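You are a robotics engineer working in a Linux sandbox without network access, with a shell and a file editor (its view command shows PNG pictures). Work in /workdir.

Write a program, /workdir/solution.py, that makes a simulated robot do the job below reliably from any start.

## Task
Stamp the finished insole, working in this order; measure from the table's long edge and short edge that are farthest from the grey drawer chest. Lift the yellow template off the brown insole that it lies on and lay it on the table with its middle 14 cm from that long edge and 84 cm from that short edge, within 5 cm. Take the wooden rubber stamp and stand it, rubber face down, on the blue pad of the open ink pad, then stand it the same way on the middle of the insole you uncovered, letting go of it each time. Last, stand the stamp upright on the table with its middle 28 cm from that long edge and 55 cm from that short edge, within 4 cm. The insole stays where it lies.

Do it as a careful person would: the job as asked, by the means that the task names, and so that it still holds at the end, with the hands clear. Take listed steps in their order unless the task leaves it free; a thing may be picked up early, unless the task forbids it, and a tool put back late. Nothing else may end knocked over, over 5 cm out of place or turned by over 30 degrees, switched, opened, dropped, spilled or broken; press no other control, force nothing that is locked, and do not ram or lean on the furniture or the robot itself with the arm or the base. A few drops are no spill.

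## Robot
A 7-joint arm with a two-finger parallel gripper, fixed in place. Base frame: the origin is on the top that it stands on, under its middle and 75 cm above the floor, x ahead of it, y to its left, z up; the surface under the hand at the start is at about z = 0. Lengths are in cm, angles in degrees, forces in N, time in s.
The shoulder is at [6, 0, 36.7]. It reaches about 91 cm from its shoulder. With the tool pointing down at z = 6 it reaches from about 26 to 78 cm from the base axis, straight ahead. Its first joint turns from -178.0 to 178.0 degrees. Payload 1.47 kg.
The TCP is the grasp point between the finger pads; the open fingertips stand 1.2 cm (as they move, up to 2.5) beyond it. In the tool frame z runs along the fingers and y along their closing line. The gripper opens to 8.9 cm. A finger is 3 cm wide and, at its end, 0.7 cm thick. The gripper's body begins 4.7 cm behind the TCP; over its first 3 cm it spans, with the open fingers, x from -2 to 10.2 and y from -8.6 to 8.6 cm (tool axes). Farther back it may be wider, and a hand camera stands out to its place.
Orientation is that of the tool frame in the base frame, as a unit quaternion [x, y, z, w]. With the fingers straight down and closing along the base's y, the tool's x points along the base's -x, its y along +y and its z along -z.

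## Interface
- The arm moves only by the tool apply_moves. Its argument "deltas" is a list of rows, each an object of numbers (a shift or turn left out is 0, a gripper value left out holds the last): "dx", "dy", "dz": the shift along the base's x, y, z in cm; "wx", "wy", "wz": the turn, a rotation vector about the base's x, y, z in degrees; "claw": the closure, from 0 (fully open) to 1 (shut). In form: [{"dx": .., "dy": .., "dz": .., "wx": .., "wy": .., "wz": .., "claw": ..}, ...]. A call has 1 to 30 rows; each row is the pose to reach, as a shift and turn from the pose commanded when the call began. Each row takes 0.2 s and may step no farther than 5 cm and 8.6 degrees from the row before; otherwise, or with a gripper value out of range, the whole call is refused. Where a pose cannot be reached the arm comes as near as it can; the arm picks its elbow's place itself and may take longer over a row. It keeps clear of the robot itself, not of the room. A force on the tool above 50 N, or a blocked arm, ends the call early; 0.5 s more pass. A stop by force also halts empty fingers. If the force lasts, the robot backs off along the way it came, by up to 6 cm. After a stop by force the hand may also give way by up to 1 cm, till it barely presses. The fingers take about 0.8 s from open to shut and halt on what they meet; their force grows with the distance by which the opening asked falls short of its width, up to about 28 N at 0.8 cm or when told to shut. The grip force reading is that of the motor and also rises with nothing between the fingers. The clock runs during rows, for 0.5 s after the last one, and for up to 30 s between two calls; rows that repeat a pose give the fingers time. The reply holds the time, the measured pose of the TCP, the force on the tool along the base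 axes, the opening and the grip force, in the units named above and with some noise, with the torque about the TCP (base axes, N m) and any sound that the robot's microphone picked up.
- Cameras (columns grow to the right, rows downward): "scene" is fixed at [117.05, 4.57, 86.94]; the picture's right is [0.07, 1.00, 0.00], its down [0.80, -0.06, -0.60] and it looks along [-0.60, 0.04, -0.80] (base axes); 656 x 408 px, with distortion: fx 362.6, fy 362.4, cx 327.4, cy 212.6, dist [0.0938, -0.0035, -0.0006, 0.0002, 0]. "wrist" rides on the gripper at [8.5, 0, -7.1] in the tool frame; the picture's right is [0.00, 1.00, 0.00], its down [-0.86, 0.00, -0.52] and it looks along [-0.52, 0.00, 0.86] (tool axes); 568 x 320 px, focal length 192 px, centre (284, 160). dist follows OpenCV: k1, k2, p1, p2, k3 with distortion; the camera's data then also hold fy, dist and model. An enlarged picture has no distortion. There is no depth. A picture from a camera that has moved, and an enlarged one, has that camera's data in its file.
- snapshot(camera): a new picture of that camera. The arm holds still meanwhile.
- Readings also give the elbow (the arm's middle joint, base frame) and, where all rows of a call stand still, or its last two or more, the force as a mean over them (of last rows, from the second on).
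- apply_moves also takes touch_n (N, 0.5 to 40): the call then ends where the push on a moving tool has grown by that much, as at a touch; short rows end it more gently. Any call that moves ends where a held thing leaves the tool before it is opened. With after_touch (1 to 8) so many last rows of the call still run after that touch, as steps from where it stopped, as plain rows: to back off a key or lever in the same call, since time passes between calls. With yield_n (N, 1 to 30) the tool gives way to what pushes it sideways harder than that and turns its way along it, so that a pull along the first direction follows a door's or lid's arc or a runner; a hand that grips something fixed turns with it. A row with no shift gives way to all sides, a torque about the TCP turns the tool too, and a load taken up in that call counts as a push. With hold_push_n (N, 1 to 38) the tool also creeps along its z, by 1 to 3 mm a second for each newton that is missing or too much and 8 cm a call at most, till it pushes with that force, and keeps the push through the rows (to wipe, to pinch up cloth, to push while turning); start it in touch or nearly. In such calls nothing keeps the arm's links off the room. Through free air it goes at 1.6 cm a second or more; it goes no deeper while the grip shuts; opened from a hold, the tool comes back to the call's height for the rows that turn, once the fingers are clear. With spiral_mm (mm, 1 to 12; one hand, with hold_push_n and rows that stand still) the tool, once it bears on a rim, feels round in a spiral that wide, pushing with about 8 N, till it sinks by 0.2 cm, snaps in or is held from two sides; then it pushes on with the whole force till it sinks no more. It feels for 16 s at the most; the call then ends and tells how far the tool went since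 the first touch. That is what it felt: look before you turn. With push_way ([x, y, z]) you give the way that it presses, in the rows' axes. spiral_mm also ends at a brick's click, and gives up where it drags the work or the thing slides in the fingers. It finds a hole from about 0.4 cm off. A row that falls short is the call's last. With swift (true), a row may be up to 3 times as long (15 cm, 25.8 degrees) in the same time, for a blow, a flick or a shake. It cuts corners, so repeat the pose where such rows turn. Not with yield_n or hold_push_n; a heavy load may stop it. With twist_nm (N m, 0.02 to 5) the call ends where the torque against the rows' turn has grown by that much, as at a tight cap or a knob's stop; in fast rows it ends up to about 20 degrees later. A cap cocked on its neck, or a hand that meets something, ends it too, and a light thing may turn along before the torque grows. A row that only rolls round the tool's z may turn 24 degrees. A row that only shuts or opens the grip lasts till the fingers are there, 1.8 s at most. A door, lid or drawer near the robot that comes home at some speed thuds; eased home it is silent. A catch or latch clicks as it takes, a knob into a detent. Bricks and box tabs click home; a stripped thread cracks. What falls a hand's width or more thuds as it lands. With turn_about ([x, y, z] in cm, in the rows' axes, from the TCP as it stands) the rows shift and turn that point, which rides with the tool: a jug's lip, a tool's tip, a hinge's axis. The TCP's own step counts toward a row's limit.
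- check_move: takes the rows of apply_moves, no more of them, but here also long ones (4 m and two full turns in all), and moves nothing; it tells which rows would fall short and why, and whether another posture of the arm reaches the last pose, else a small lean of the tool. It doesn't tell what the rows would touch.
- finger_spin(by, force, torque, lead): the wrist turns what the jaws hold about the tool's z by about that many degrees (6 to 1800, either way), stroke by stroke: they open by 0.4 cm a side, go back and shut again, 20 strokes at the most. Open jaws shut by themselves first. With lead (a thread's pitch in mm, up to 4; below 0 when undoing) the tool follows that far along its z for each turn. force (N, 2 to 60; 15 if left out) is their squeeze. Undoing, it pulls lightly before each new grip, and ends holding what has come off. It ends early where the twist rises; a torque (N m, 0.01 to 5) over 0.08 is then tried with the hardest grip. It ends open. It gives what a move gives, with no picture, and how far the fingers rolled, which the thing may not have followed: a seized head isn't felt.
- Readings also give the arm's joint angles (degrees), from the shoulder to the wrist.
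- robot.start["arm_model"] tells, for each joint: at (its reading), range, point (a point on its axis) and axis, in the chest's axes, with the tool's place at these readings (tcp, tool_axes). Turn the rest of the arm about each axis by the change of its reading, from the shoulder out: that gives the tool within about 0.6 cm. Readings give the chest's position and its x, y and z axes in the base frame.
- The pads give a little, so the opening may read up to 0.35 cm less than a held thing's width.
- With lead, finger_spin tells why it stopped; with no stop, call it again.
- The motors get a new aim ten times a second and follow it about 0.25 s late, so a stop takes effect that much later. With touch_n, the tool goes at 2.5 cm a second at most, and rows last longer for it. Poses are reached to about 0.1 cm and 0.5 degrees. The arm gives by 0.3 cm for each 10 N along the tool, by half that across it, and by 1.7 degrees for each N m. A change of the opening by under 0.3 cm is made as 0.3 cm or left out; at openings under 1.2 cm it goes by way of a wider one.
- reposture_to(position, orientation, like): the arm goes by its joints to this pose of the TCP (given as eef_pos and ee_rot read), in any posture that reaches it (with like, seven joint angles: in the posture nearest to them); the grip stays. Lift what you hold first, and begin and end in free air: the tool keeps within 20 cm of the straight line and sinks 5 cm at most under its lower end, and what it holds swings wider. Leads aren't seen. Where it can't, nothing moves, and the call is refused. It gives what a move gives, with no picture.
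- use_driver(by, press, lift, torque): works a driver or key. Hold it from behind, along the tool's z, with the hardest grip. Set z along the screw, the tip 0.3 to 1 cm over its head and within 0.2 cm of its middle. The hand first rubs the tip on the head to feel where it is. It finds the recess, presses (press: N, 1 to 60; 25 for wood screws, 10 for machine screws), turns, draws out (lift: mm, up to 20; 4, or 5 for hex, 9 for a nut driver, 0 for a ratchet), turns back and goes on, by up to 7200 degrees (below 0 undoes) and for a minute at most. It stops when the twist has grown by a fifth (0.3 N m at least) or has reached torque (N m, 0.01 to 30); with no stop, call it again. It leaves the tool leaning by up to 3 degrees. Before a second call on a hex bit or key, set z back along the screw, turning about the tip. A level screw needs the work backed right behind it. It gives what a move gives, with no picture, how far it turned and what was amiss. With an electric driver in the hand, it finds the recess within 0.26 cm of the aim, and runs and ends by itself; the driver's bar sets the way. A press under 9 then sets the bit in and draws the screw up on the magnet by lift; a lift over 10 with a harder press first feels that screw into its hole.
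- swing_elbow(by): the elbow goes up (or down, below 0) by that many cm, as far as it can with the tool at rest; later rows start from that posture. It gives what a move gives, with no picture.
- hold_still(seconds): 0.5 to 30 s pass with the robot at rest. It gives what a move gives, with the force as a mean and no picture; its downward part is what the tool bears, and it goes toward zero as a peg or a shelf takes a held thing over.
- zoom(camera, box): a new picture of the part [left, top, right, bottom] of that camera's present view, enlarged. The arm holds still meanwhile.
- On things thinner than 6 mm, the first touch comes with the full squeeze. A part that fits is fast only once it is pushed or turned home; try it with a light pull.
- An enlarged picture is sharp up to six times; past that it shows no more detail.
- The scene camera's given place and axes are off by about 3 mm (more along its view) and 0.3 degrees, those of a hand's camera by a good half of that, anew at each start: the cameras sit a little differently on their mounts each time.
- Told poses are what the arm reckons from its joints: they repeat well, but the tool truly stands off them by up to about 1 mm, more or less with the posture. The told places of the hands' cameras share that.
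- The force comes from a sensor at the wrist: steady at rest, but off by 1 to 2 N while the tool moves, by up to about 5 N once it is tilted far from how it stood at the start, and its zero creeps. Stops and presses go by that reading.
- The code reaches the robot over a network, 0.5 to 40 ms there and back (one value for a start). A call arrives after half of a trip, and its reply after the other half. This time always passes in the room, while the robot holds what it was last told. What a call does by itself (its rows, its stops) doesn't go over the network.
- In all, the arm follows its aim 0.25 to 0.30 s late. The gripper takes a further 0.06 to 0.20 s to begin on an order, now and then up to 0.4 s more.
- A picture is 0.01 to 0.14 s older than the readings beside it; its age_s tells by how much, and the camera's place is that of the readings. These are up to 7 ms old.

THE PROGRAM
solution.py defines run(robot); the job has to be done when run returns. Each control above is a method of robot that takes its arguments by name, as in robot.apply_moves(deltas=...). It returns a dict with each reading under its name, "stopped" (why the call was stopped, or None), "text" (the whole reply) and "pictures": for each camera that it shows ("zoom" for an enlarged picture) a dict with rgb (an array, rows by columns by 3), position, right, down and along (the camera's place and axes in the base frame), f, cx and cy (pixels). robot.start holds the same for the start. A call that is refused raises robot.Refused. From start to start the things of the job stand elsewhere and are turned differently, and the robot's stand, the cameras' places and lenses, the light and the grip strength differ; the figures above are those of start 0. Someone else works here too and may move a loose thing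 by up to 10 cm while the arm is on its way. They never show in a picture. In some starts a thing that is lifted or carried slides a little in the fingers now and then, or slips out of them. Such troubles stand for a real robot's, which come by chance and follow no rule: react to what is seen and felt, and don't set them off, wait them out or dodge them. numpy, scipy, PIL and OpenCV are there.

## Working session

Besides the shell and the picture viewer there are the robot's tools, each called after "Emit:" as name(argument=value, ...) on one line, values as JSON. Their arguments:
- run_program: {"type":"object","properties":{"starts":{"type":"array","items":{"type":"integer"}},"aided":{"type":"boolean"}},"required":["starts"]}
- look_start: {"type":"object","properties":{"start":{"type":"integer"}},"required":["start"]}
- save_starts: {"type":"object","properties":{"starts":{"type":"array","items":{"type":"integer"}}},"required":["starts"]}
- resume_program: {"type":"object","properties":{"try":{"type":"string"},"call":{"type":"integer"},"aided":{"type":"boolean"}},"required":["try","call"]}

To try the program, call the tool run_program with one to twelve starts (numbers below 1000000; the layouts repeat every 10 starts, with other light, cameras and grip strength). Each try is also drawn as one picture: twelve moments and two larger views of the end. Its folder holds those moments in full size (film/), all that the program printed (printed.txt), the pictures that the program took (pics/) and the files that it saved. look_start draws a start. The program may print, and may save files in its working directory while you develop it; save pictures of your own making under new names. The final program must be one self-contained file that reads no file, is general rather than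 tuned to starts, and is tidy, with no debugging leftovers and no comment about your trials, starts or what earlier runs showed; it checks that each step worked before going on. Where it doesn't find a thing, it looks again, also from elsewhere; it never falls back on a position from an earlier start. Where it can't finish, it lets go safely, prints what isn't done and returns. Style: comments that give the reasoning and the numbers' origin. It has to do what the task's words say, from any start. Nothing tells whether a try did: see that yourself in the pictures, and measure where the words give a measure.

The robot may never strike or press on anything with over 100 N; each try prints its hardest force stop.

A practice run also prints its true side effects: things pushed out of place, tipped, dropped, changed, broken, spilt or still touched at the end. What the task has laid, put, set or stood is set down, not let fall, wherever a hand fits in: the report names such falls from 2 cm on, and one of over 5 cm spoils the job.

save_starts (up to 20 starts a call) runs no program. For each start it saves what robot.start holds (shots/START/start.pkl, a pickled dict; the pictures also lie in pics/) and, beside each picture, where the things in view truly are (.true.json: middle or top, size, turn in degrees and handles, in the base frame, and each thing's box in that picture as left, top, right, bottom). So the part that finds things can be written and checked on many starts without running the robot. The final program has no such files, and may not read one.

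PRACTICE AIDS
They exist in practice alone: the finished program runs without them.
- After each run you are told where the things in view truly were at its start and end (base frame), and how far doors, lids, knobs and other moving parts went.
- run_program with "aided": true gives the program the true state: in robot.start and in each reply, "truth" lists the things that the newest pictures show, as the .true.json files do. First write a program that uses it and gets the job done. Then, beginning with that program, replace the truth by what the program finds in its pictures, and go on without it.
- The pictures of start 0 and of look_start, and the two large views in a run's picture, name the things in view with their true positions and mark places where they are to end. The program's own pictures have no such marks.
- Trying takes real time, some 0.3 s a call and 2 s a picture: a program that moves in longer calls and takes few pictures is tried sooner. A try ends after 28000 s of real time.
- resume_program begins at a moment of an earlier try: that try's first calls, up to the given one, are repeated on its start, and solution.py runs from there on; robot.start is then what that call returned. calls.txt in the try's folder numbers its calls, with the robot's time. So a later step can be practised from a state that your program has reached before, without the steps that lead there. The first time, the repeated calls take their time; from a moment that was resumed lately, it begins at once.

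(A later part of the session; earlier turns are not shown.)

View /workdir/view/w0.png

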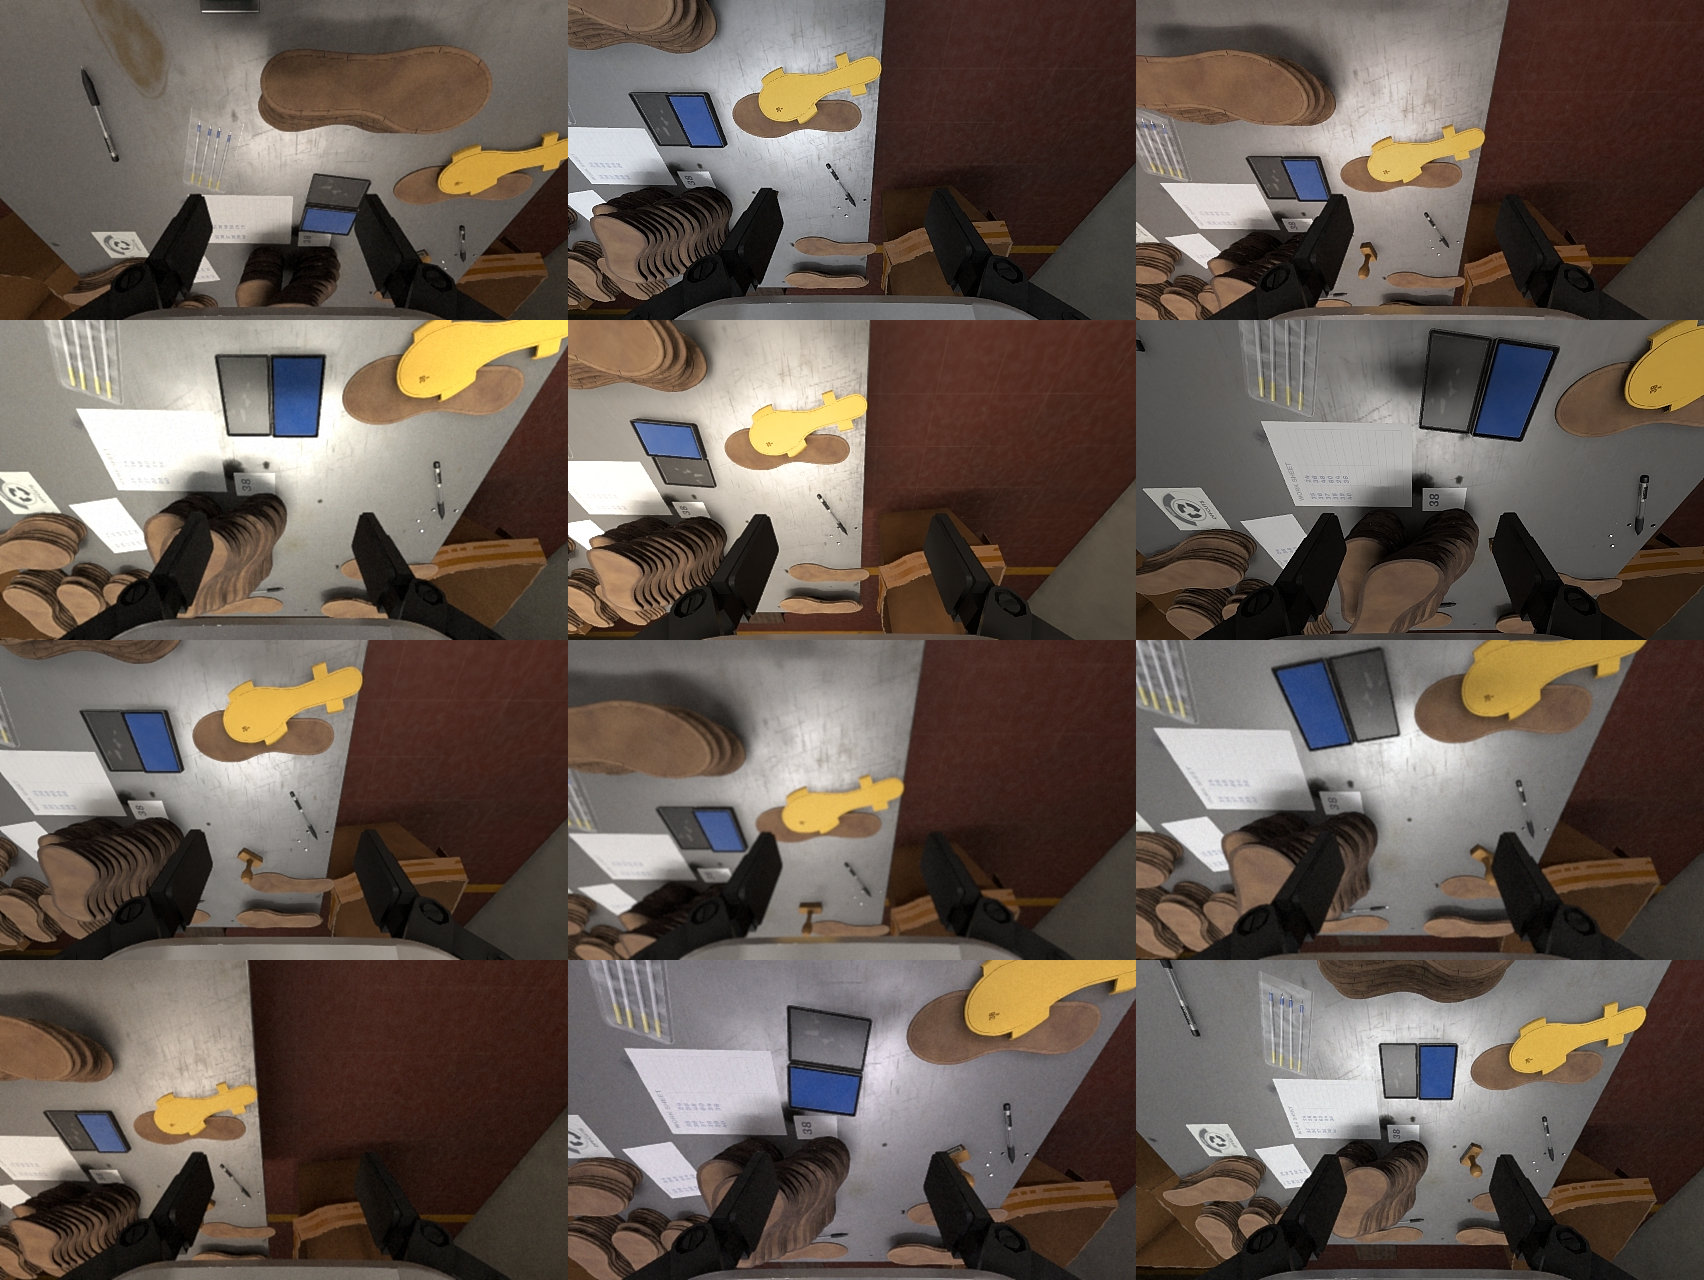

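View /workdir/view/m2.png

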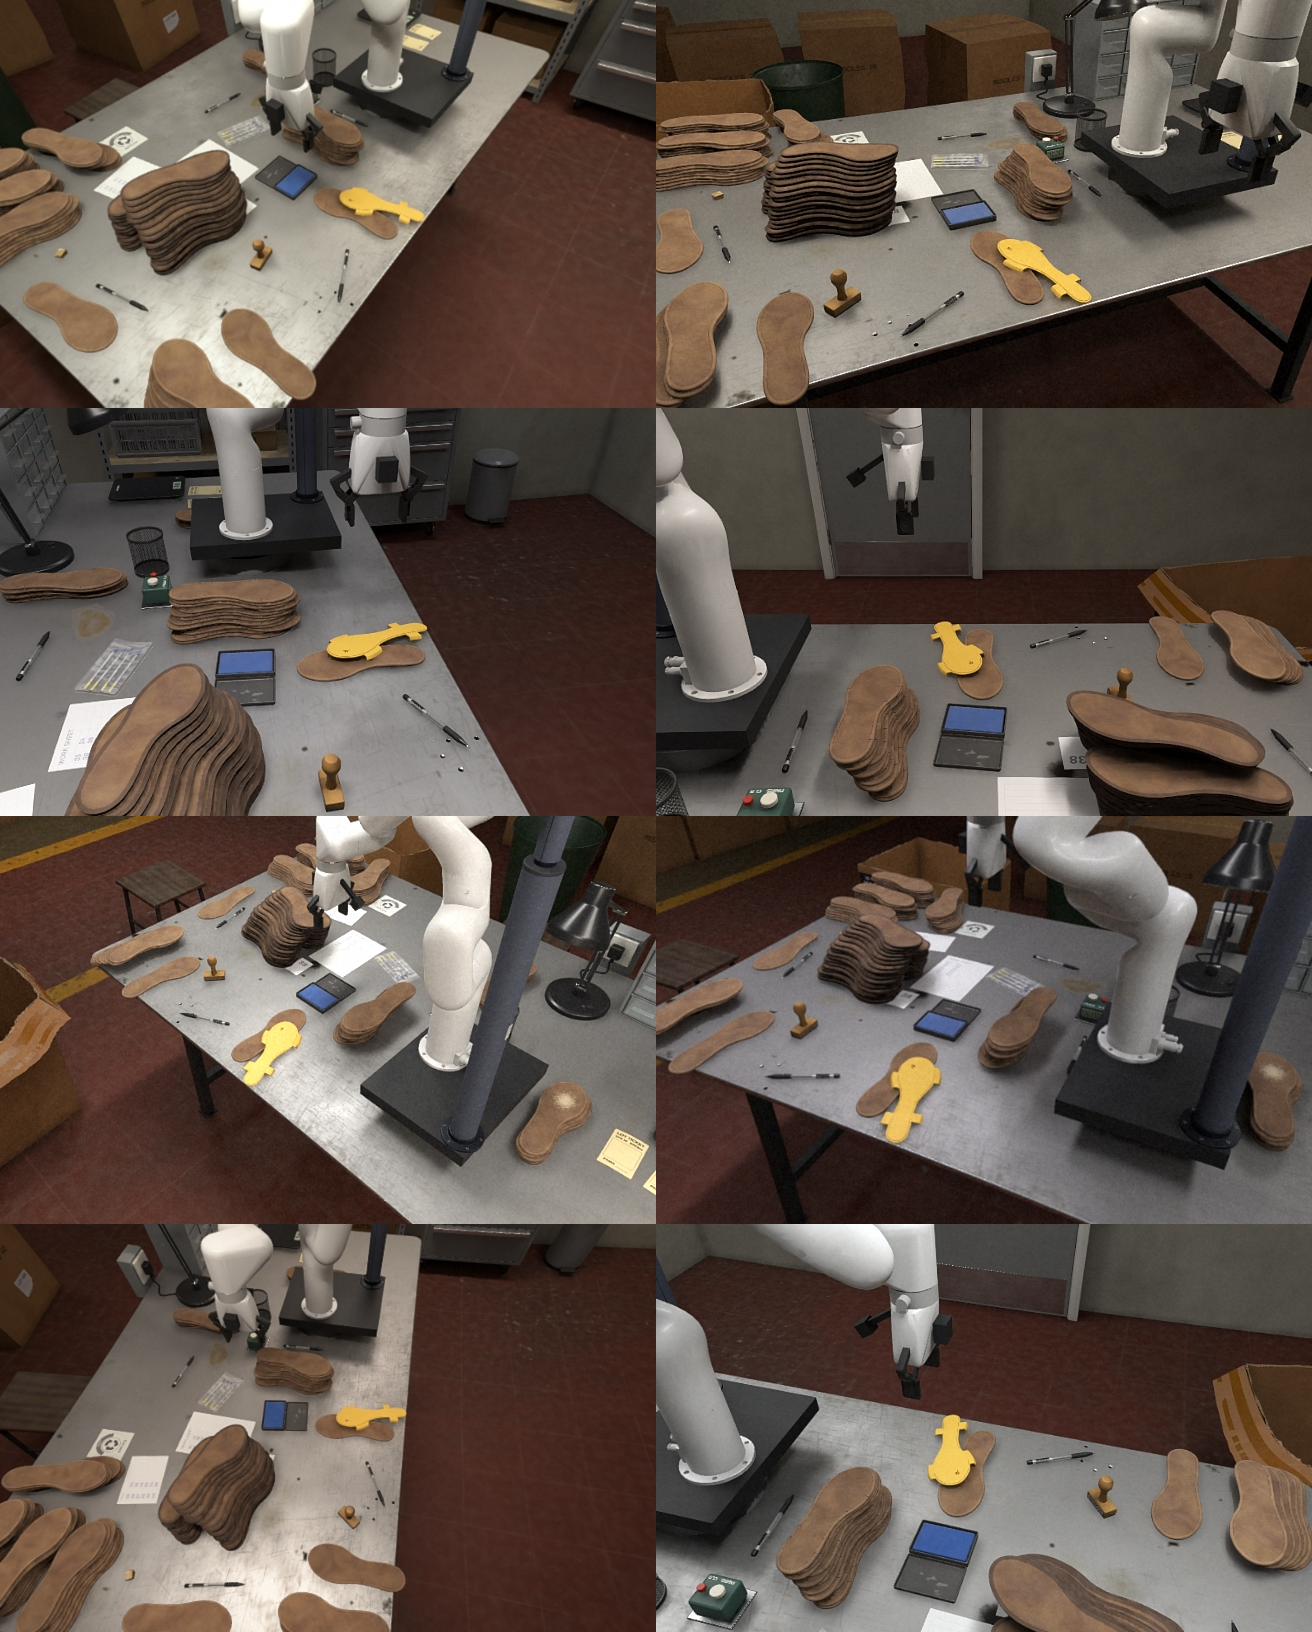

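```bash
cd /workdir; cat > mv.py <<'EOF'
import numpy as np, pickle
from scipy.spatial.transform import Rotation as Rot
DOWN = Rot.from_quat([0,1,0,0])
def tool(yaw=0, lean=0):
    return Rot.from_euler('z',yaw,degrees=True)*Rot.from_euler('y',-lean,degrees=True)*DOWN
class Arm:
    def __init__(s,robot):
        s.r=robot; s.last=robot.start; s.log=[]
    @property
    def p(s): return np.array(s.last['eef_pos'],float)
    @property
    def R(s): return Rot.from_quat(s.last['ee_rot'])
    def rows(s,p,R=None,claw=None,step=4.0,turn=7.5):
        d=np.array(p,float)-s.p
        w=np.zeros(3) if R is None else (R*s.R.inv()).as_rotvec(degrees=True)
        n=max(1,int(np.ceil(max(np.linalg.norm(d)/step,np.linalg.norm(w)/turn))))
        rows=[dict(zip(('dx','dy','dz','wx','wy','wz'),map(float,np.r_[d,w]*k/n))) for k in range(1,n+1)]
        if claw is not None:
            for r in rows: r['claw']=claw
        return rows
    def go(s,p,R=None,claw=None,step=4.0,**kw):
        rows=s.rows(p,R,claw,step)
        s.last=s.r.apply_moves(deltas=rows[:30],**kw)
        print('go',np.round(p,1),'->',s.last['eef_pos'],s.last['wrist_force'],s.last['grip_width'],s.last['grip_force'],s.last['stopped'],list(s.last.get('pictures',{})))
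        if len(rows)>30: s.go(p,R,claw,step,**kw)
        return s.last
    def snap(s,cam='wrist'):
        r=s.r.snapshot(camera=cam); return r['pictures'][cam]
    def zoom(s,box,cam='wrist'):
        r=s.r.zoom(camera=cam,box=box); return r['pictures']['zoom']
EOF
cat mv.py > solution.py; cat >> solution.py <<'EOF'
def run(robot):
    a=Arm(robot)
    a.go([a.p[0],a.p[1],35],tool())
    print(a.last['text'])
    a.go([50,15,45],tool(0,20)); a.snap()
    z=a.zoom([142,80,426,240]); print({k:(v if k!='rgb' else v.shape) for k,v in z.items()})
    a.go([45,15,40],tool(0,-10)); a.snap()
    a.go([42,24,16],tool(18,-20)); a.snap()
    a.zoom([142,60,426,220])
    a.go([36,22,9],tool(18,10)); a.snap()
    a.go([42,24,16],tool(18,0))
    a.go([48,26,10],tool(150,10)); a.snap()
    a.go([48,26,16],tool(18,0))
    a.go([66,17,14],tool(14,15)); a.snap()
    a.zoom([184,80,384,240])
    for x,y,z in [(79.7,19.1,6),(77,21.3,6),(85,20,6),(90,20,6)]:
        for lean in (0,10,20,30,45):
            r=robot.check_move(deltas=a.rows([x,y,z],tool(np.degrees(np.arctan2(y,x)),lean),step=100,turn=100))
            print(x,y,z,lean,{k:v for k,v in r.items()})
    a.go([50,20,25],tool(0,0))
    a.zoom([330,160,420,220],'scene')
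    a.zoom([335,235,395,285],'scene')
EOF
```

```text
(no output)
```

Emit:
run_program(starts=[0], aided=true)

```text
start 0: the program ran to its end; ended at 22 s after 41 calls; force stops 0; side effects: none; picture: runs/003_start0/film.png
truly, at the start (base frame, cm): right marking template middle [42.6, 23.8, 1.0], turned -72.0 degrees; table front strip top [20.0, 21.5, 0.0], turned 180.0 degrees; rubber stamp middle [70.4, 17.8, 3.9], turned -56.0 degrees; ink pad top [56.6, -5.4, 1.4], turned 82.0 degrees; right insole middle [48.1, 19.0, 0.6], turned -90.0 degrees; table marking spot top [73.0, 10.0, 0.0], turned 180.0 degrees; marked left insole middle [29.4, -4.5, 7.4], turned 86.0 degrees; marked left insole middle [29.7, -3.9, 6.8], turned 87.0 degrees; marked left insole middle [29.9, -4.5, 6.2], turned 87.0 degrees; marked left insole middle [30.7, -4.6, 4.9], turned 90.0 degrees; marked left insole middle [30.4, -3.2, 5.5], turned 91.0 degrees; marked left insole middle [30.9, -4.1, 4.3], turned 91.0 degrees; marked left insole middle [31.3, -5.0, 3.7], turned 93.0 degrees; marked left insole middle [31.9, -5.5, 3.1], turned 93.0 degrees; marked left insole middle [31.7, -4.9, 2.5], turned 91.0 degrees; tally counter count key middle [19.0, -21.4, 5.2], slid to -0.0 (shut 0.0, open 0.4)
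truly, at the end (base frame, cm): right marking template middle [42.6, 23.8, 1.0], turned -72.0 degrees; table front strip top [20.0, 21.5, 0.0], turned 180.0 degrees; rubber stamp middle [70.4, 17.8, 3.9], turned -56.0 degrees; ink pad top [56.6, -5.4, 1.4], turned 82.0 degrees; right insole middle [48.1, 19.0, 0.6], turned -90.0 degrees; table marking spot top [73.0, 10.0, 0.0], turned 180.0 degrees; pen middle [65.8, 27.6, 0.5], turned -153.0 degrees; ink pad middle [53.0, -4.9, 0.8], turned 82.0 degrees; marked left insole middle [30.4, -3.2, 5.5], turned 91.0 degrees; marked left insole middle [29.7, -3.9, 6.8], turned 87.0 degrees; marked left insole middle [29.4, -4.5, 7.4], turned 86.0 degrees; marked left insole middle [29.9, -4.5, 6.2], turned 87.0 degrees; marked left insole middle [30.9, -4.1, 4.3], turned 91.0 degrees; marked left insole middle [30.7, -4.6, 4.9], turned 90.0 degrees; marked left insole middle [32.4, -3.4, 1.8], turned 92.0 degrees; marked left insole middle [31.3, -5.0, 3.7], turned 93.0 degrees
truly, parts that move: tally counter count key slides from 0 (shut) to 4 (open) mm: -0 at the start, -0 to -0 on the way, -0 at the end
would fall short: row 1 (row 1: the arm is stretched; short by 1.7 cm and 2.0 degrees; no clear posture reaches the last pose from here)', 'would fall short': 'row 1 (row 1: the arm is stretched; short by 1.7 cm and 2.0 degrees; no clear posture reaches the last pose from here)', 'truth': [{'name': 'right marking template', 'centre': [42.6, 23.8, 1.0], 'size': [23.1, 10.8, 1.3], 'yaw': -72.0, 'tilt': 8, 'foot_top_z': [-0.9, 3.0]}, {'name': 'table front strip', 'top': [20.0, 21.5, 0.0], 'size': [72.0, 23.0], 'yaw': 180.0}, {'name': 'rubber stamp', 'centre': [70.4, 17.8, 3.9], 'size': [6.2, 2.8, 7.7], 'yaw': -56.0,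 'tilt': 0, 'foot_top_z': [0.0, 7.7]}, {'name': 'ink pad', 'top': [56.6, -5.4, 1.4], 'size': [9.6, 5.8], 'yaw': 82.0}, {'name': 'right insole', 'centre': [48.1, 19.0, 0.6], 'size': [25.4, 9.2, 1.1], 'yaw': -90.0, 'tilt': 0, 'foot_top_z': [0.0, 1.1]}, {'name': 'table marking spot', 'top': [73.0, 10.0, 0.0], 'size': [48.0, 22.0], 'yaw': 180.0}, {'name': 'pen', 'centre': [65.8, 27.6, 0.5], 'size': [15.0, 1.0, 1.0], 'yaw': -153.0, 'tilt': 0, 'foot_top_z': [0.0, 1.1]}, {'name': 'ink pad', 'centre': [53.0, -4.9, 0.8], 'size': [11.0, 14.4, 1.6], 'yaw': 82.0, 'tilt': 0, 'foot_top_z': [0.0, 1.6]}, {'name': 'paper slip', 'centre': [64.0, -7.5, 0.1], 'corners': [[61.5, -11.2, 0.0], [66.5, -11.2, 0.0], [66.5, -3.8, 0.0], [61.5, -3.8, 0.0]], 'top_z': 0.2, 'own_corners': [[66.5, -3.8, 0.0], [61.5, -3.8, 0.0], [61.5, -11.2, 0.0], [66.5, -11.2, 0.0]], 'lies_open': 1.0}, {'name': 'wedge insole', 'centre': [76.8, -7.6, 4.0], 'size': [26.2, 9.2, 1.9], 'yaw': 170.0, 'tilt': 1, 'foot_top_z': [3.0, 5.0]}, {'name': 'left insole', 'centre': [89.7, 24.9, 0.5], 'size': [25.4, 9.2, 1.1], 'yaw': -93.0, 'tilt': 1, 'foot_top_z': [-0.3, 1.3]}, {'name': 'wedge insole', 'centre': [76.2, -8.7, 6.2], 'size': [26.2, 9.2, 1.9], 'yaw': 168.0, 'tilt': 1, 'foot_top_z': [5.2, 7.3]}, {'name': 'wedge insole', 'centre': [76.9, -8.3, 4.7], 'size': [26.2, 9.2, 1.9], 'yaw': 169.0, 'tilt': 1, 'foot_top_z': [3.7, 5.8]}, {'name': 'wedge insole', 'centre': [76.4, -9.4, 7.0], 'size': [26.2, 9.2, 1.9], 'yaw': 169.0, 'tilt': 1, 'foot_top_z': [5.9, 8.0]}, {'name': 'wedge insole', 'centre': [75.9, -10.0, 8.5], 'size': [26.2, 9.2, 1.9], 'yaw': 167.0, 'tilt': 1, 'foot_top_z': [7.4, 9.6]}, {'name': 'wedge insole', 'centre': [77.9, -7.2, 2.4], 'size': [26.2, 9.2, 1.9], 'yaw': 172.0, 'tilt': 1, 'foot_top_z': [1.4, 3.5]}], 'pictures':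 {}}
go [50 20 25] -> [49.91, 20.0, 25.01] [0.6, 0.7, 0.3] 8.88 0.0 None []
```

```bash
cd /workdir/runs/003_start0; ls . pics; cut -c1-260 printed.txt; head -20 calls.txt | cut -c1-200
```

```text
.:
calls.txt
film
film.png
pics
printed.txt
solution.py

pics:
000_scene.json
000_scene.png
000_wrist.json
000_wrist.png
003_wrist.json
003_wrist.png
004_zoom.json
004_zoom.png
007_wrist.json
007_wrist.png
009_wrist.json
009_wrist.png
010_zoom.json
010_zoom.png
012_wrist.json
012_wrist.png
016_wrist.json
016_wrist.png
020_wrist.json
020_wrist.png
021_zoom.json
021_zoom.png
043_zoom.json
043_zoom.png
044_zoom.json
044_zoom.png
go [ 33.9 -14.7  35. ] -> [33.85, -14.65, 35.03] [0.7, 0.5, 0.3] 8.88 0.0 None []
t: 1.4
eef_pos: [33.85, -14.65, 35.03]
ee_rot: [0.0, 1.0, -0.001, 0.001]
wrist_force: [0.7, 0.5, 0.3]
ft_torque: [-0.07, 0.11, 0.01]
grip_width: 8.88
grip_force: 0.0
joint angles: [-56.0, -35.0, 23.4, 141.9, 13.9, 71.2, 139.0]
elbow: [0.49, 11.8, 63.5]
joints allow a turn about the tool's z of: [100.0, -360.0]
chest position: [0.01, -0.01, 36.69]
chest axes: [[1.0, 0.0, 0.0], [0.0, 1.0, 0.0], [0.0, 0.0, 1.0]]
go [50 15 45] -> [50.05, 15.03, 45.0] [0.7, -0.1, 0.4] 8.88 0.0 None []
{'position': array([39.59, 15.1 , 48.78]), 'right': array([-9.0e-04,  1.0e+00, -3.9e-03]), 'down': array([0.6289, 0.0035, 0.7774]), 'along': array([ 0.7775, -0.0018, -0.6289]), 'f': 382.9, 'cx': 284.0, 'cy': 160.0, 'age_s': 0.089, 'rgb': (320, 568, 3)}
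go [45 15 40] -> [44.97, 14.93, 39.99] [0.2, -0.2, 0.2] 8.88 0.0 None []
go [42 24 16] -> [42.01, 23.99, 15.94] [0.2, 0.1, 0.4] 8.88 0.0 None []
go [36 22  9] -> [36.02, 22.04, 9.06] [0.0, 0.2, 0.1] 8.88 0.2 None []
go [42 24 16] -> [41.95, 23.88, 15.98] [0.3, 0.2, 0.3] 8.88 0.1 None []
go [48 26 10] -> [48.02, 26.07, 9.98] [0.0, 0.2, 0.2] 8.88 0.0 None []
go [48 26 16] -> [48.02, 26.05, 16.01] [0.3, -0.2, 0.4] 8.88 0.0 None []
go [66 17 14] -> [66.02, 16.98, 13.96] [0.0, 0.7, 0.1] 8.88 0.0 None []
79.7 19.1 6 0 {'stopped': None, 'text': 'would fall short: row 1 (row 1: joint 7 at its end (1 is at the shoulder); short by 3.1 cm and 3.0 degrees; no clear posture reaches the last pose from here; it does with the tool turned by [7.0, -29.0, 0.0] degrees abo
79.7 19.1 6 10 {'stopped': None, 'text': 'every row is in reach', 'every row is in reach': '', 'truth': [{'name': 'right marking template', 'centre': [42.6, 23.8, 1.0], 'size': [23.1, 10.8, 1.3], 'yaw': -72.0, 'tilt': 8, 'foot_top_z': [-0.9, 3.0]}, {'name': 't
79.7 19.1 6 20 {'stopped': None, 'text': 'every row is in reach', 'every row is in reach': '', 'truth': [{'name': 'right marking template', 'centre': [42.6, 23.8, 1.0], 'size': [23.1, 10.8, 1.3], 'yaw': -72.0, 'tilt': 8, 'foot_top_z': [-0.9, 3.0]}, {'name': 't
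79.7 19.1 6 30 {'stopped': None, 'text': 'every row is in reach', 'every row is in reach': '', 'truth': [{'name': 'right marking template', 'centre': [42.6, 23.8, 1.0], 'size': [23.1, 10.8, 1.3], 'yaw': -72.0, 'tilt': 8, 'foot_top_z': [-0.9, 3.0]}, {'name': 't
79.7 19.1 6 45 {'stopped': None, 'text': 'every row is in reach', 'every row is in reach': '', 'truth': [{'name': 'right marking template', 'centre': [42.6, 23.8, 1.0], 'size': [23.1, 10.8, 1.3], 'yaw': -72.0, 'tilt': 8, 'foot_top_z': [-0.9, 3.0]}, {'name': 't
77 21.3 6 0 {'stopped': None, 'text': 'would fall short: row 1 (row 1: the arm is stretched; short by 1.7 cm and 2.0 degrees; no clear posture reaches the last pose from here; it does with the tool turned by [26.0, -15.0, 0.0] degrees about the base axes)', 'w
77 21.3 6 10 {'stopped': None, 'text': 'every row is in reach', 'every row is in reach': '', 'truth': [{'name': 'right marking template', 'centre': [42.6, 23.8, 1.0], 'size': [23.1, 10.8, 1.3], 'yaw': -72.0, 'tilt': 8, 'foot_top_z': [-0.9, 3.0]}, {'name': 'tab
77 21.3 6 20 {'stopped': None, 'text': 'every row is in reach', 'every row is in reach': '', 'truth': [{'name': 'right marking template', 'centre': [42.6, 23.8, 1.0], 'size': [23.1, 10.8, 1.3], 'yaw': -72.0, 'tilt': 8, 'foot_top_z': [-0.9, 3.0]}, {'name': 'tab
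77 21.3 6 30 {'stopped': None, 'text': 'every row is in reach', 'every row is in reach': '', 'truth': [{'name': 'right marking template', 'centre': [42.6, 23.8, 1.0], 'size': [23.1, 10.8, 1.3], 'yaw': -72.0, 'tilt': 8, 'foot_top_z': [-0.9, 3.0]}, {'name': 'tab
77 21.3 6 45 {'stopped': None, 'text': 'every row is in reach', 'every row is in reach': '', 'truth': [{'name': 'right marking template', 'centre': [42.6, 23.8, 1.0], 'size': [23.1, 10.8, 1.3], 'yaw': -72.0, 'tilt': 8, 'foot_top_z': [-0.9, 3.0]}, {'name': 'tab
85 20 6 0 {'stopped': None, 'text': 'would fall short: row 1 (row 1: the arm is stretched; short by 7.6 cm and 5.0 degrees; no clear posture reaches the last pose from here)', 'would fall short': 'row 1 (row 1: the arm is stretched; short by 7.6 cm and 5.0 deg
85 20 6 10 {'stopped': None, 'text': 'would fall short: row 1 (row 1: the arm is stretched; short by 5.1 cm and 1.0 degrees; no clear posture reaches the last pose from here)', 'would fall short': 'row 1 (row 1: the arm is stretched; short by 5.1 cm and 1.0 de
85 20 6 20 {'stopped': None, 'text': 'would fall short: row 1 (row 1: the arm is stretched; short by 2.1 cm and 1.0 degrees; no clear posture reaches the last pose from here)', 'would fall short': 'row 1 (row 1: the arm is stretched; short by 2.1 cm and 1.0 de
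85 20 6 30 {'stopped': None, 'text': 'every row is in reach', 'every row is in reach': '', 'truth': [{'name': 'right marking template', 'centre': [42.6, 23.8, 1.0], 'size': [23.1, 10.8, 1.3], 'yaw': -72.0, 'tilt': 8, 'foot_top_z': [-0.9, 3.0]}, {'name': 'table
85 20 6 45 {'stopped': None, 'text': 'every row is in reach', 'every row is in reach': '', 'truth': [{'name': 'right marking template', 'centre': [42.6, 23.8, 1.0], 'size': [23.1, 10.8, 1.3], 'yaw': -72.0, 'tilt': 8, 'foot_top_z': [-0.9, 3.0]}, {'name': 'table
90 20 6 0 {'stopped': None, 'text': 'would fall short: row 1 (row 1: joint 7 at its end (1 is at the shoulder); short by 11.8 cm and 7.0 degrees; no clear posture reaches the last pose from here)', 'would fall short': 'row 1 (row 1: joint 7 at its end (1 is at
90 20 6 10 {'stopped': None, 'text': 'would fall short: row 1 (row 1: the arm is stretched; short by 9.8 cm and 2.0 degrees; no clear posture reaches the last pose from here)', 'would fall short': 'row 1 (row 1: the arm is stretched; short by 9.8 cm and 2.0 de
90 20 6 20 {'stopped': None, 'text': 'would fall short: row 1 (row 1: the arm is stretched; short by 7.3 cm and 2.0 degrees; no clear posture reaches the last pose from here)', 'would fall short': 'row 1 (row 1: the arm is stretched; short by 7.3 cm and 2.0 de
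90 20 6 30 {'stopped': None, 'text': 'would fall short: row 1 (row 1: the arm is stretched; short by 4.7 cm and 3.0 degrees; no clear posture reaches the last pose from here)', 'would fall short': 'row 1 (row 1: the arm is stretched; short by 4.7 cm and 3.0 de
90 20 6 45 {'stopped': None, 'text': 'would fall short: row 1 (row 1: the arm is stretched; short by 1.7 cm and 2.0 degrees; no clear posture reaches the last pose from here)', 'would fall short': 'row 1 (row 1: the arm is stretched; short by 1.7 cm and 2.0 de
go [50 20 25] -> [49.91, 20.0, 25.01] [0.6, 0.7, 0.3] 8.88 0.0 None []
1 1.4 s apply_moves
2 3.7 s apply_moves
3 3.7 s snapshot
4 3.7 s zoom
5 5.1 s apply_moves
6 5.1 s snapshot
7 7.2 s apply_moves
8 7.2 s snapshot
9 7.3 s zoom
10 9.1 s apply_moves
11 9.1 s snapshot
12 10.3 s apply_moves
13 14.4 s apply_moves
14 14.4 s snapshot
15 18.6 s apply_moves
16 20.3 s apply_moves
17 20.3 s snapshot
18 20.4 s zoom
19 20.4 s check_move
20 20.4 s check_move
```

```bash
cd /workdir; cat > mont.py <<'EOF'
import sys,cv2,numpy as np
def mont(ims,cols,out,names=None):
    H=max(i.shape[0] for i in ims);W=max(i.shape[1] for i in ims)
    ims=[cv2.copyMakeBorder(i,0,H-i.shape[0],0,W-i.shape[1],0) for i in ims]
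    if names:
        for i,n in zip(ims,names): cv2.putText(i,n,(4,14),0,0.45,(0,255,0),1)
    while len(ims)%cols: ims.append(np.zeros_like(ims[0]))
    cv2.imwrite(out,np.vstack([np.hstack(ims[k:k+cols]) for k in range(0,len(ims),cols)]))
if __name__=='__main__':
    fs=sys.argv[3:]
    mont([cv2.imread(f) for f in fs],int(sys.argv[2]),sys.argv[1],[f[-32:] for f in fs])
EOF
P=runs/003_start0/pics; python3 mont.py view/a.png 3 $P/003_wrist.png $P/004_zoom.png $P/007_wrist.png $P/009_wrist.png $P/010_zoom.png $P/012_wrist.png $P/016_wrist.png $P/020_wrist.png $P/021_zoom.png $P/043_zoom.png $P/044_zoom.png; cat $P/021_zoom.json $P/020_wrist.json $P/044_zoom.json
```

```text
{"position": [56.18, 14.51, 18.65], "right": [-0.242, 0.9703, -0.0027], "down": [0.6733, 0.17, 0.7196], "along": [0.6987, 0.1724, -0.6944], "f": 382.9, "cx": 284.0, "cy": 160.0, "age_s": 0.113}{"position": [56.19, 14.54, 18.65], "right": [-0.2425, 0.9702, -0.0024], "down": [0.6734, 0.1702, 0.7194], "along": [0.6984, 0.1728, -0.6946], "f": 191.5, "cx": 284.0, "cy": 160.0, "age_s": 0.116}{"position": [117.05, 4.57, 86.94], "right": [0.0741, 0.9973, 0.0], "down": [0.795, -0.0591, -0.6037], "along": [-0.602, 0.0447, -0.7972], "f": 2989.6, "cx": 19.2, "cy": -184.0, "age_s": 0.096}
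```

View /workdir/view/a.png

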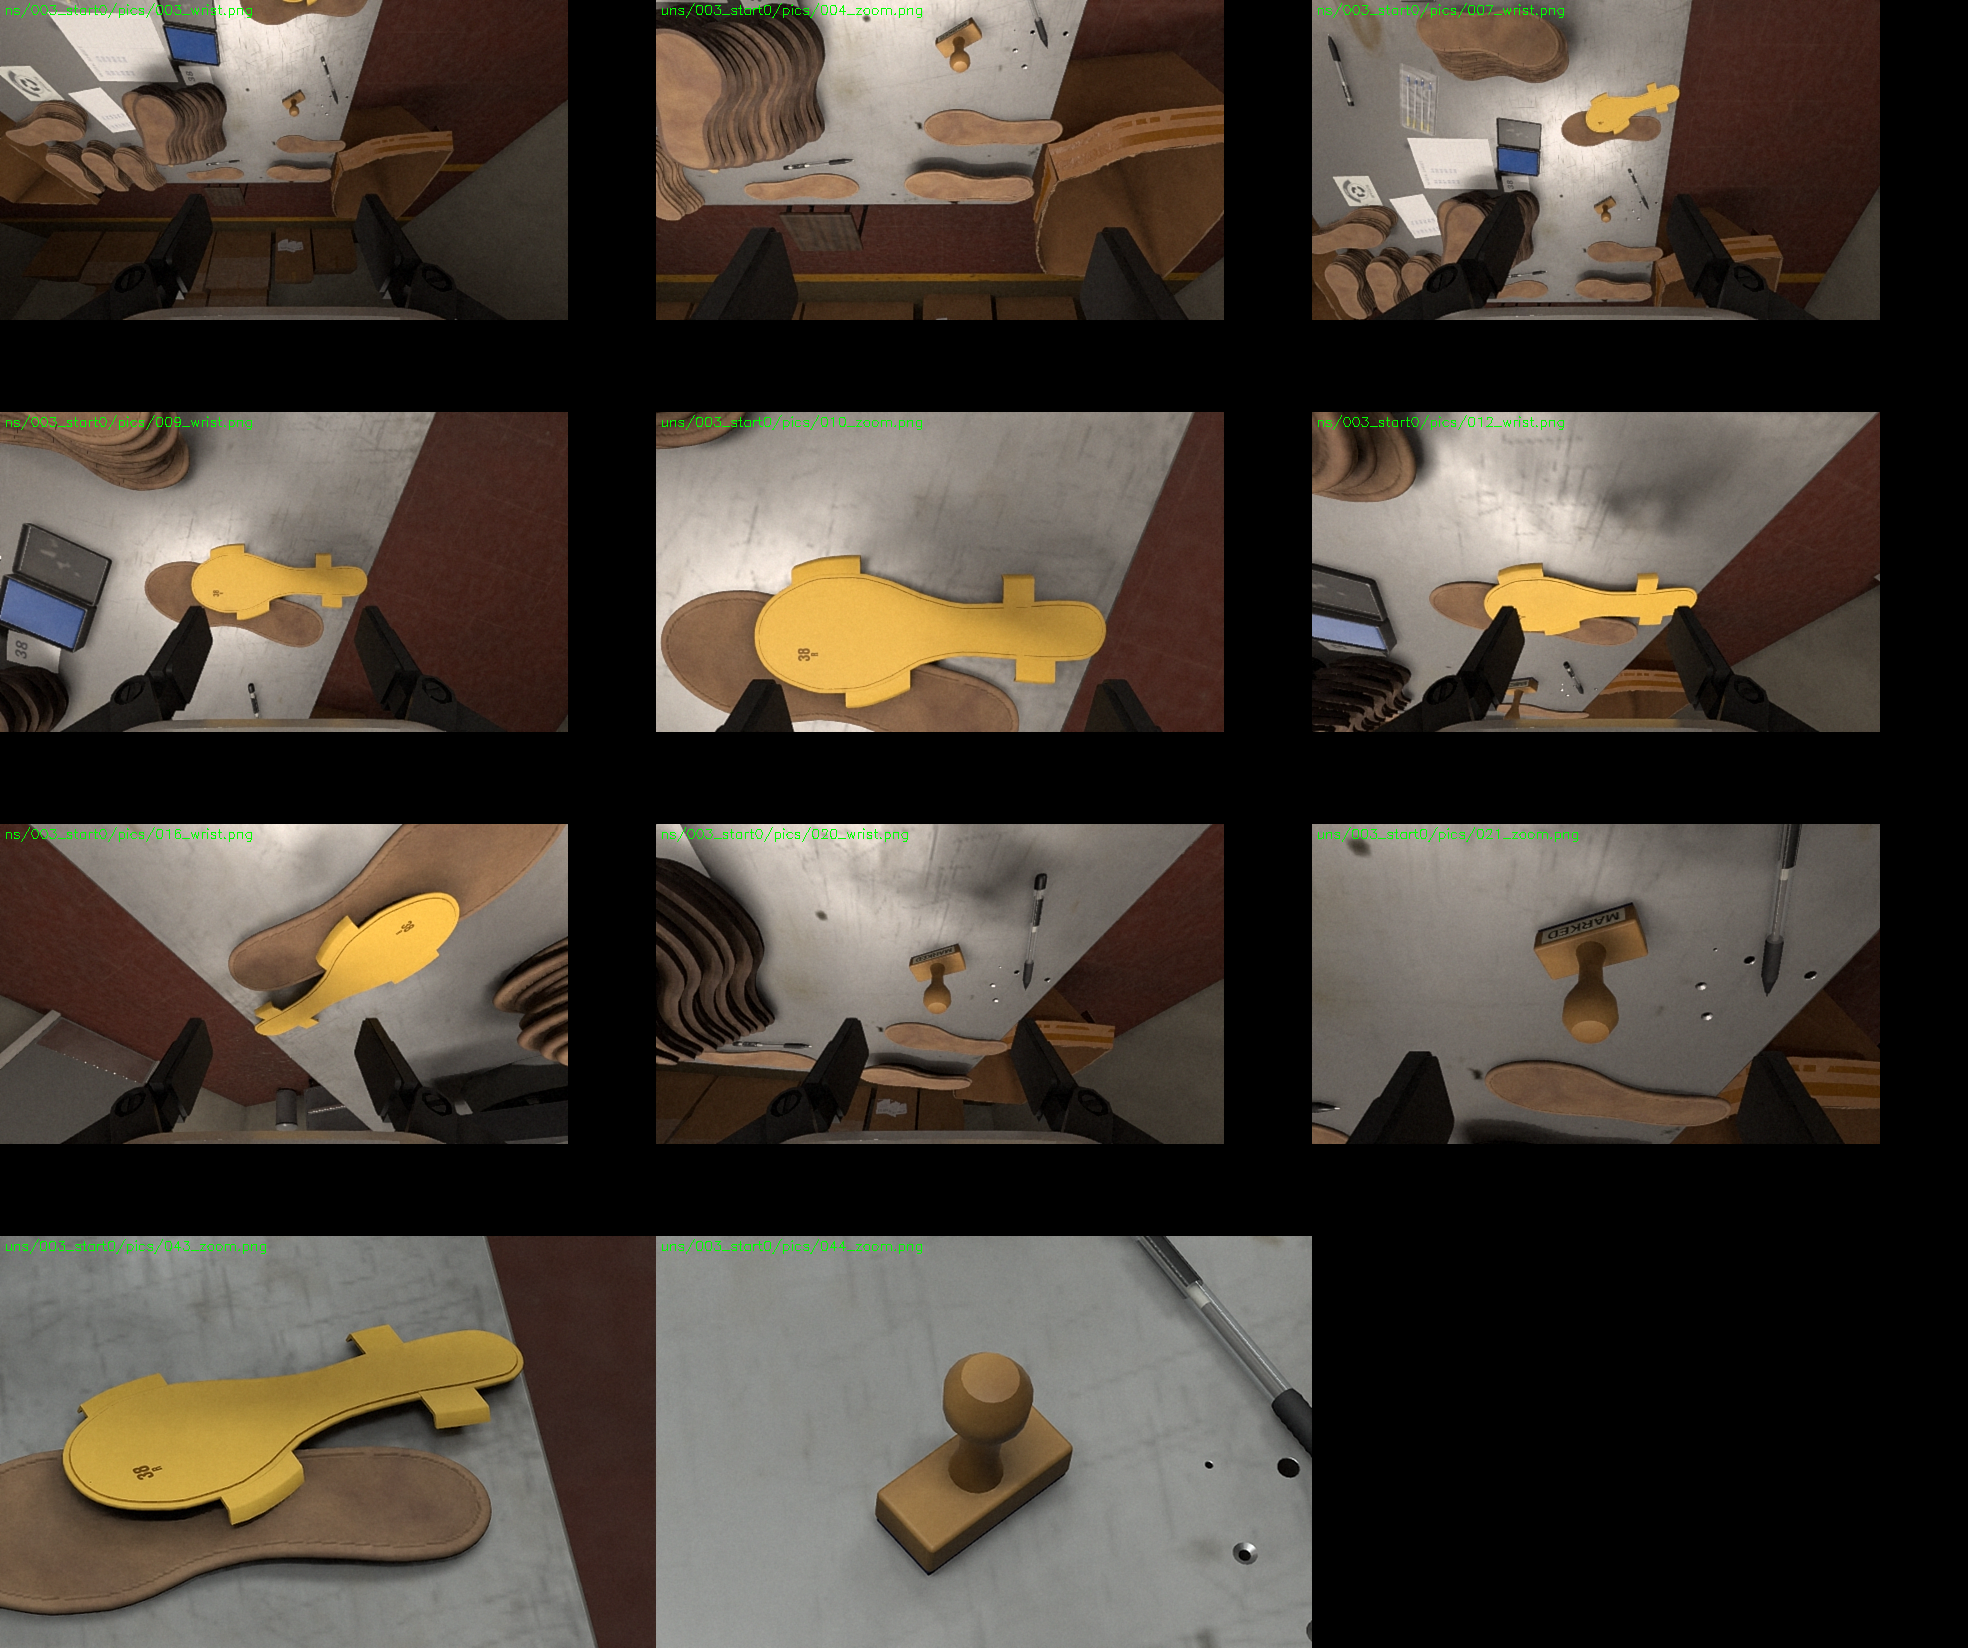

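```bash
cd /workdir; cat > cam.py <<'EOF'
import json,cv2,numpy as np
def load(f):
    f=f.replace('.png','')
    p=json.load(open(f+'.json'))
    for k in ('position','right','down','along'): p[k]=np.array(p[k])
    p['rgb']=cv2.imread(f+'.png')[...,::-1].copy()
    return p
def proj(p,P):
    d=np.asarray(P,float)-p['position']
    z=d@p['along']; x=d@p['right']/z; y=d@p['down']/z
    if p.get('dist') is not None:
        k1,k2,p1,p2,k3=p['dist']; r2=x*x+y*y; g=1+k1*r2+k2*r2**2+k3*r2**3
        x,y=x*g+2*p1*x*y+p2*(r2+2*x*x),y*g+p1*(r2+2*y*y)+2*p2*x*y
    return np.stack([p['f']*x+p['cx'],p.get('fy',p['f'])*y+p['cy']],-1)
def ray(p,u,v):
    return p['along']+p['right']*(u-p['cx'])/p['f']+p['down']*(v-p['cy'])/p['f']
def tri(obs):
    A=np.zeros((3,3));b=np.zeros(3)
    for p,u,v in obs:
        d=ray(p,u,v);d/=np.linalg.norm(d);M=np.eye(3)-np.outer(d,d);A+=M;b+=M@p['position']
    return np.linalg.solve(A,b)
def ortho(p,x0,x1,y0,y1,z,res):
    X,Y=np.meshgrid(np.arange(x0,x1,res),np.arange(y0,y1,res),indexing='ij')
    uv=proj(p,np.stack([X,Y,np.full_like(X,z)],-1)).astype(np.float32)-0.5
    im=cv2.remap(p['rgb'],uv[...,0],uv[...,1],cv2.INTER_LINEAR)
    return im
def grid(im,x0,y0,res,step=2):
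    im=im.copy()
    for x in np.arange(np.ceil(x0/step)*step,x0+im.shape[0]*res,step):
        r=int(round((x-x0)/res)); im[r:r+1,::3]=(0,255,255); cv2.putText(im,'%g'%x,(0,r),0,0.4,(0,255,0))
    for y in np.arange(np.ceil(y0/step)*step,y0+im.shape[1]*res,step):
        c=int(round((y-y0)/res)); im[::3,c:c+1]=(0,255,255); cv2.putText(im,'%g'%y,(c,10),0,0.4,(0,255,0))
    return im
EOF
python3 -c "
from cam import *
from mont import mont
P='runs/003_start0/pics/'
ims=[grid(ortho(load(P+n),34,56,4,38,1.6,0.04),34,4,0.04)[...,::-1] for n in ('010_zoom','016_wrist','043_zoom','012_wrist')]
mont(ims,2,'view/a.png')
"
cat mv.py > solution.py; cat >> solution.py <<'EOF'
def run(robot):
    a=Arm(robot)
    a.go([a.p[0],a.p[1],30],tool())
    a.go([60,12,25],tool())
    for claw in (0,0.2,0.35,0.5,0.6,0.7,0.85,1):
        a.go([60,12,3.5],tool(),claw=claw)
        a.last=robot.apply_moves(deltas=[{'claw':claw}])
        a.go([60,12,0],tool(),step=0.3,touch_n=3)
        print('   claw',claw,a.last['text'].replace('\n',' | ')[:400])
        r=robot.hold_still(seconds=0.5); print(r['eef_pos'],r['wrist_force'])
    a.go([60,12,8],tool(),claw=0)
    a.go([64,15,7],tool(20,35),claw=0)
    a.zoom([184,90,384,200])
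    a.go([66,17,14],tool(14,15)); a.zoom([214,110,354,200])
    a.go([66,10,16],tool(80,15));
    a.go([69,14,10],tool(80,25)); a.snap(); a.zoom([184,90,384,220])
    a.go([66,10,20],tool(80,0));
    a.go([48,19,20],tool(0,-20)); a.snap()
EOF
```

```text
(no output)
```

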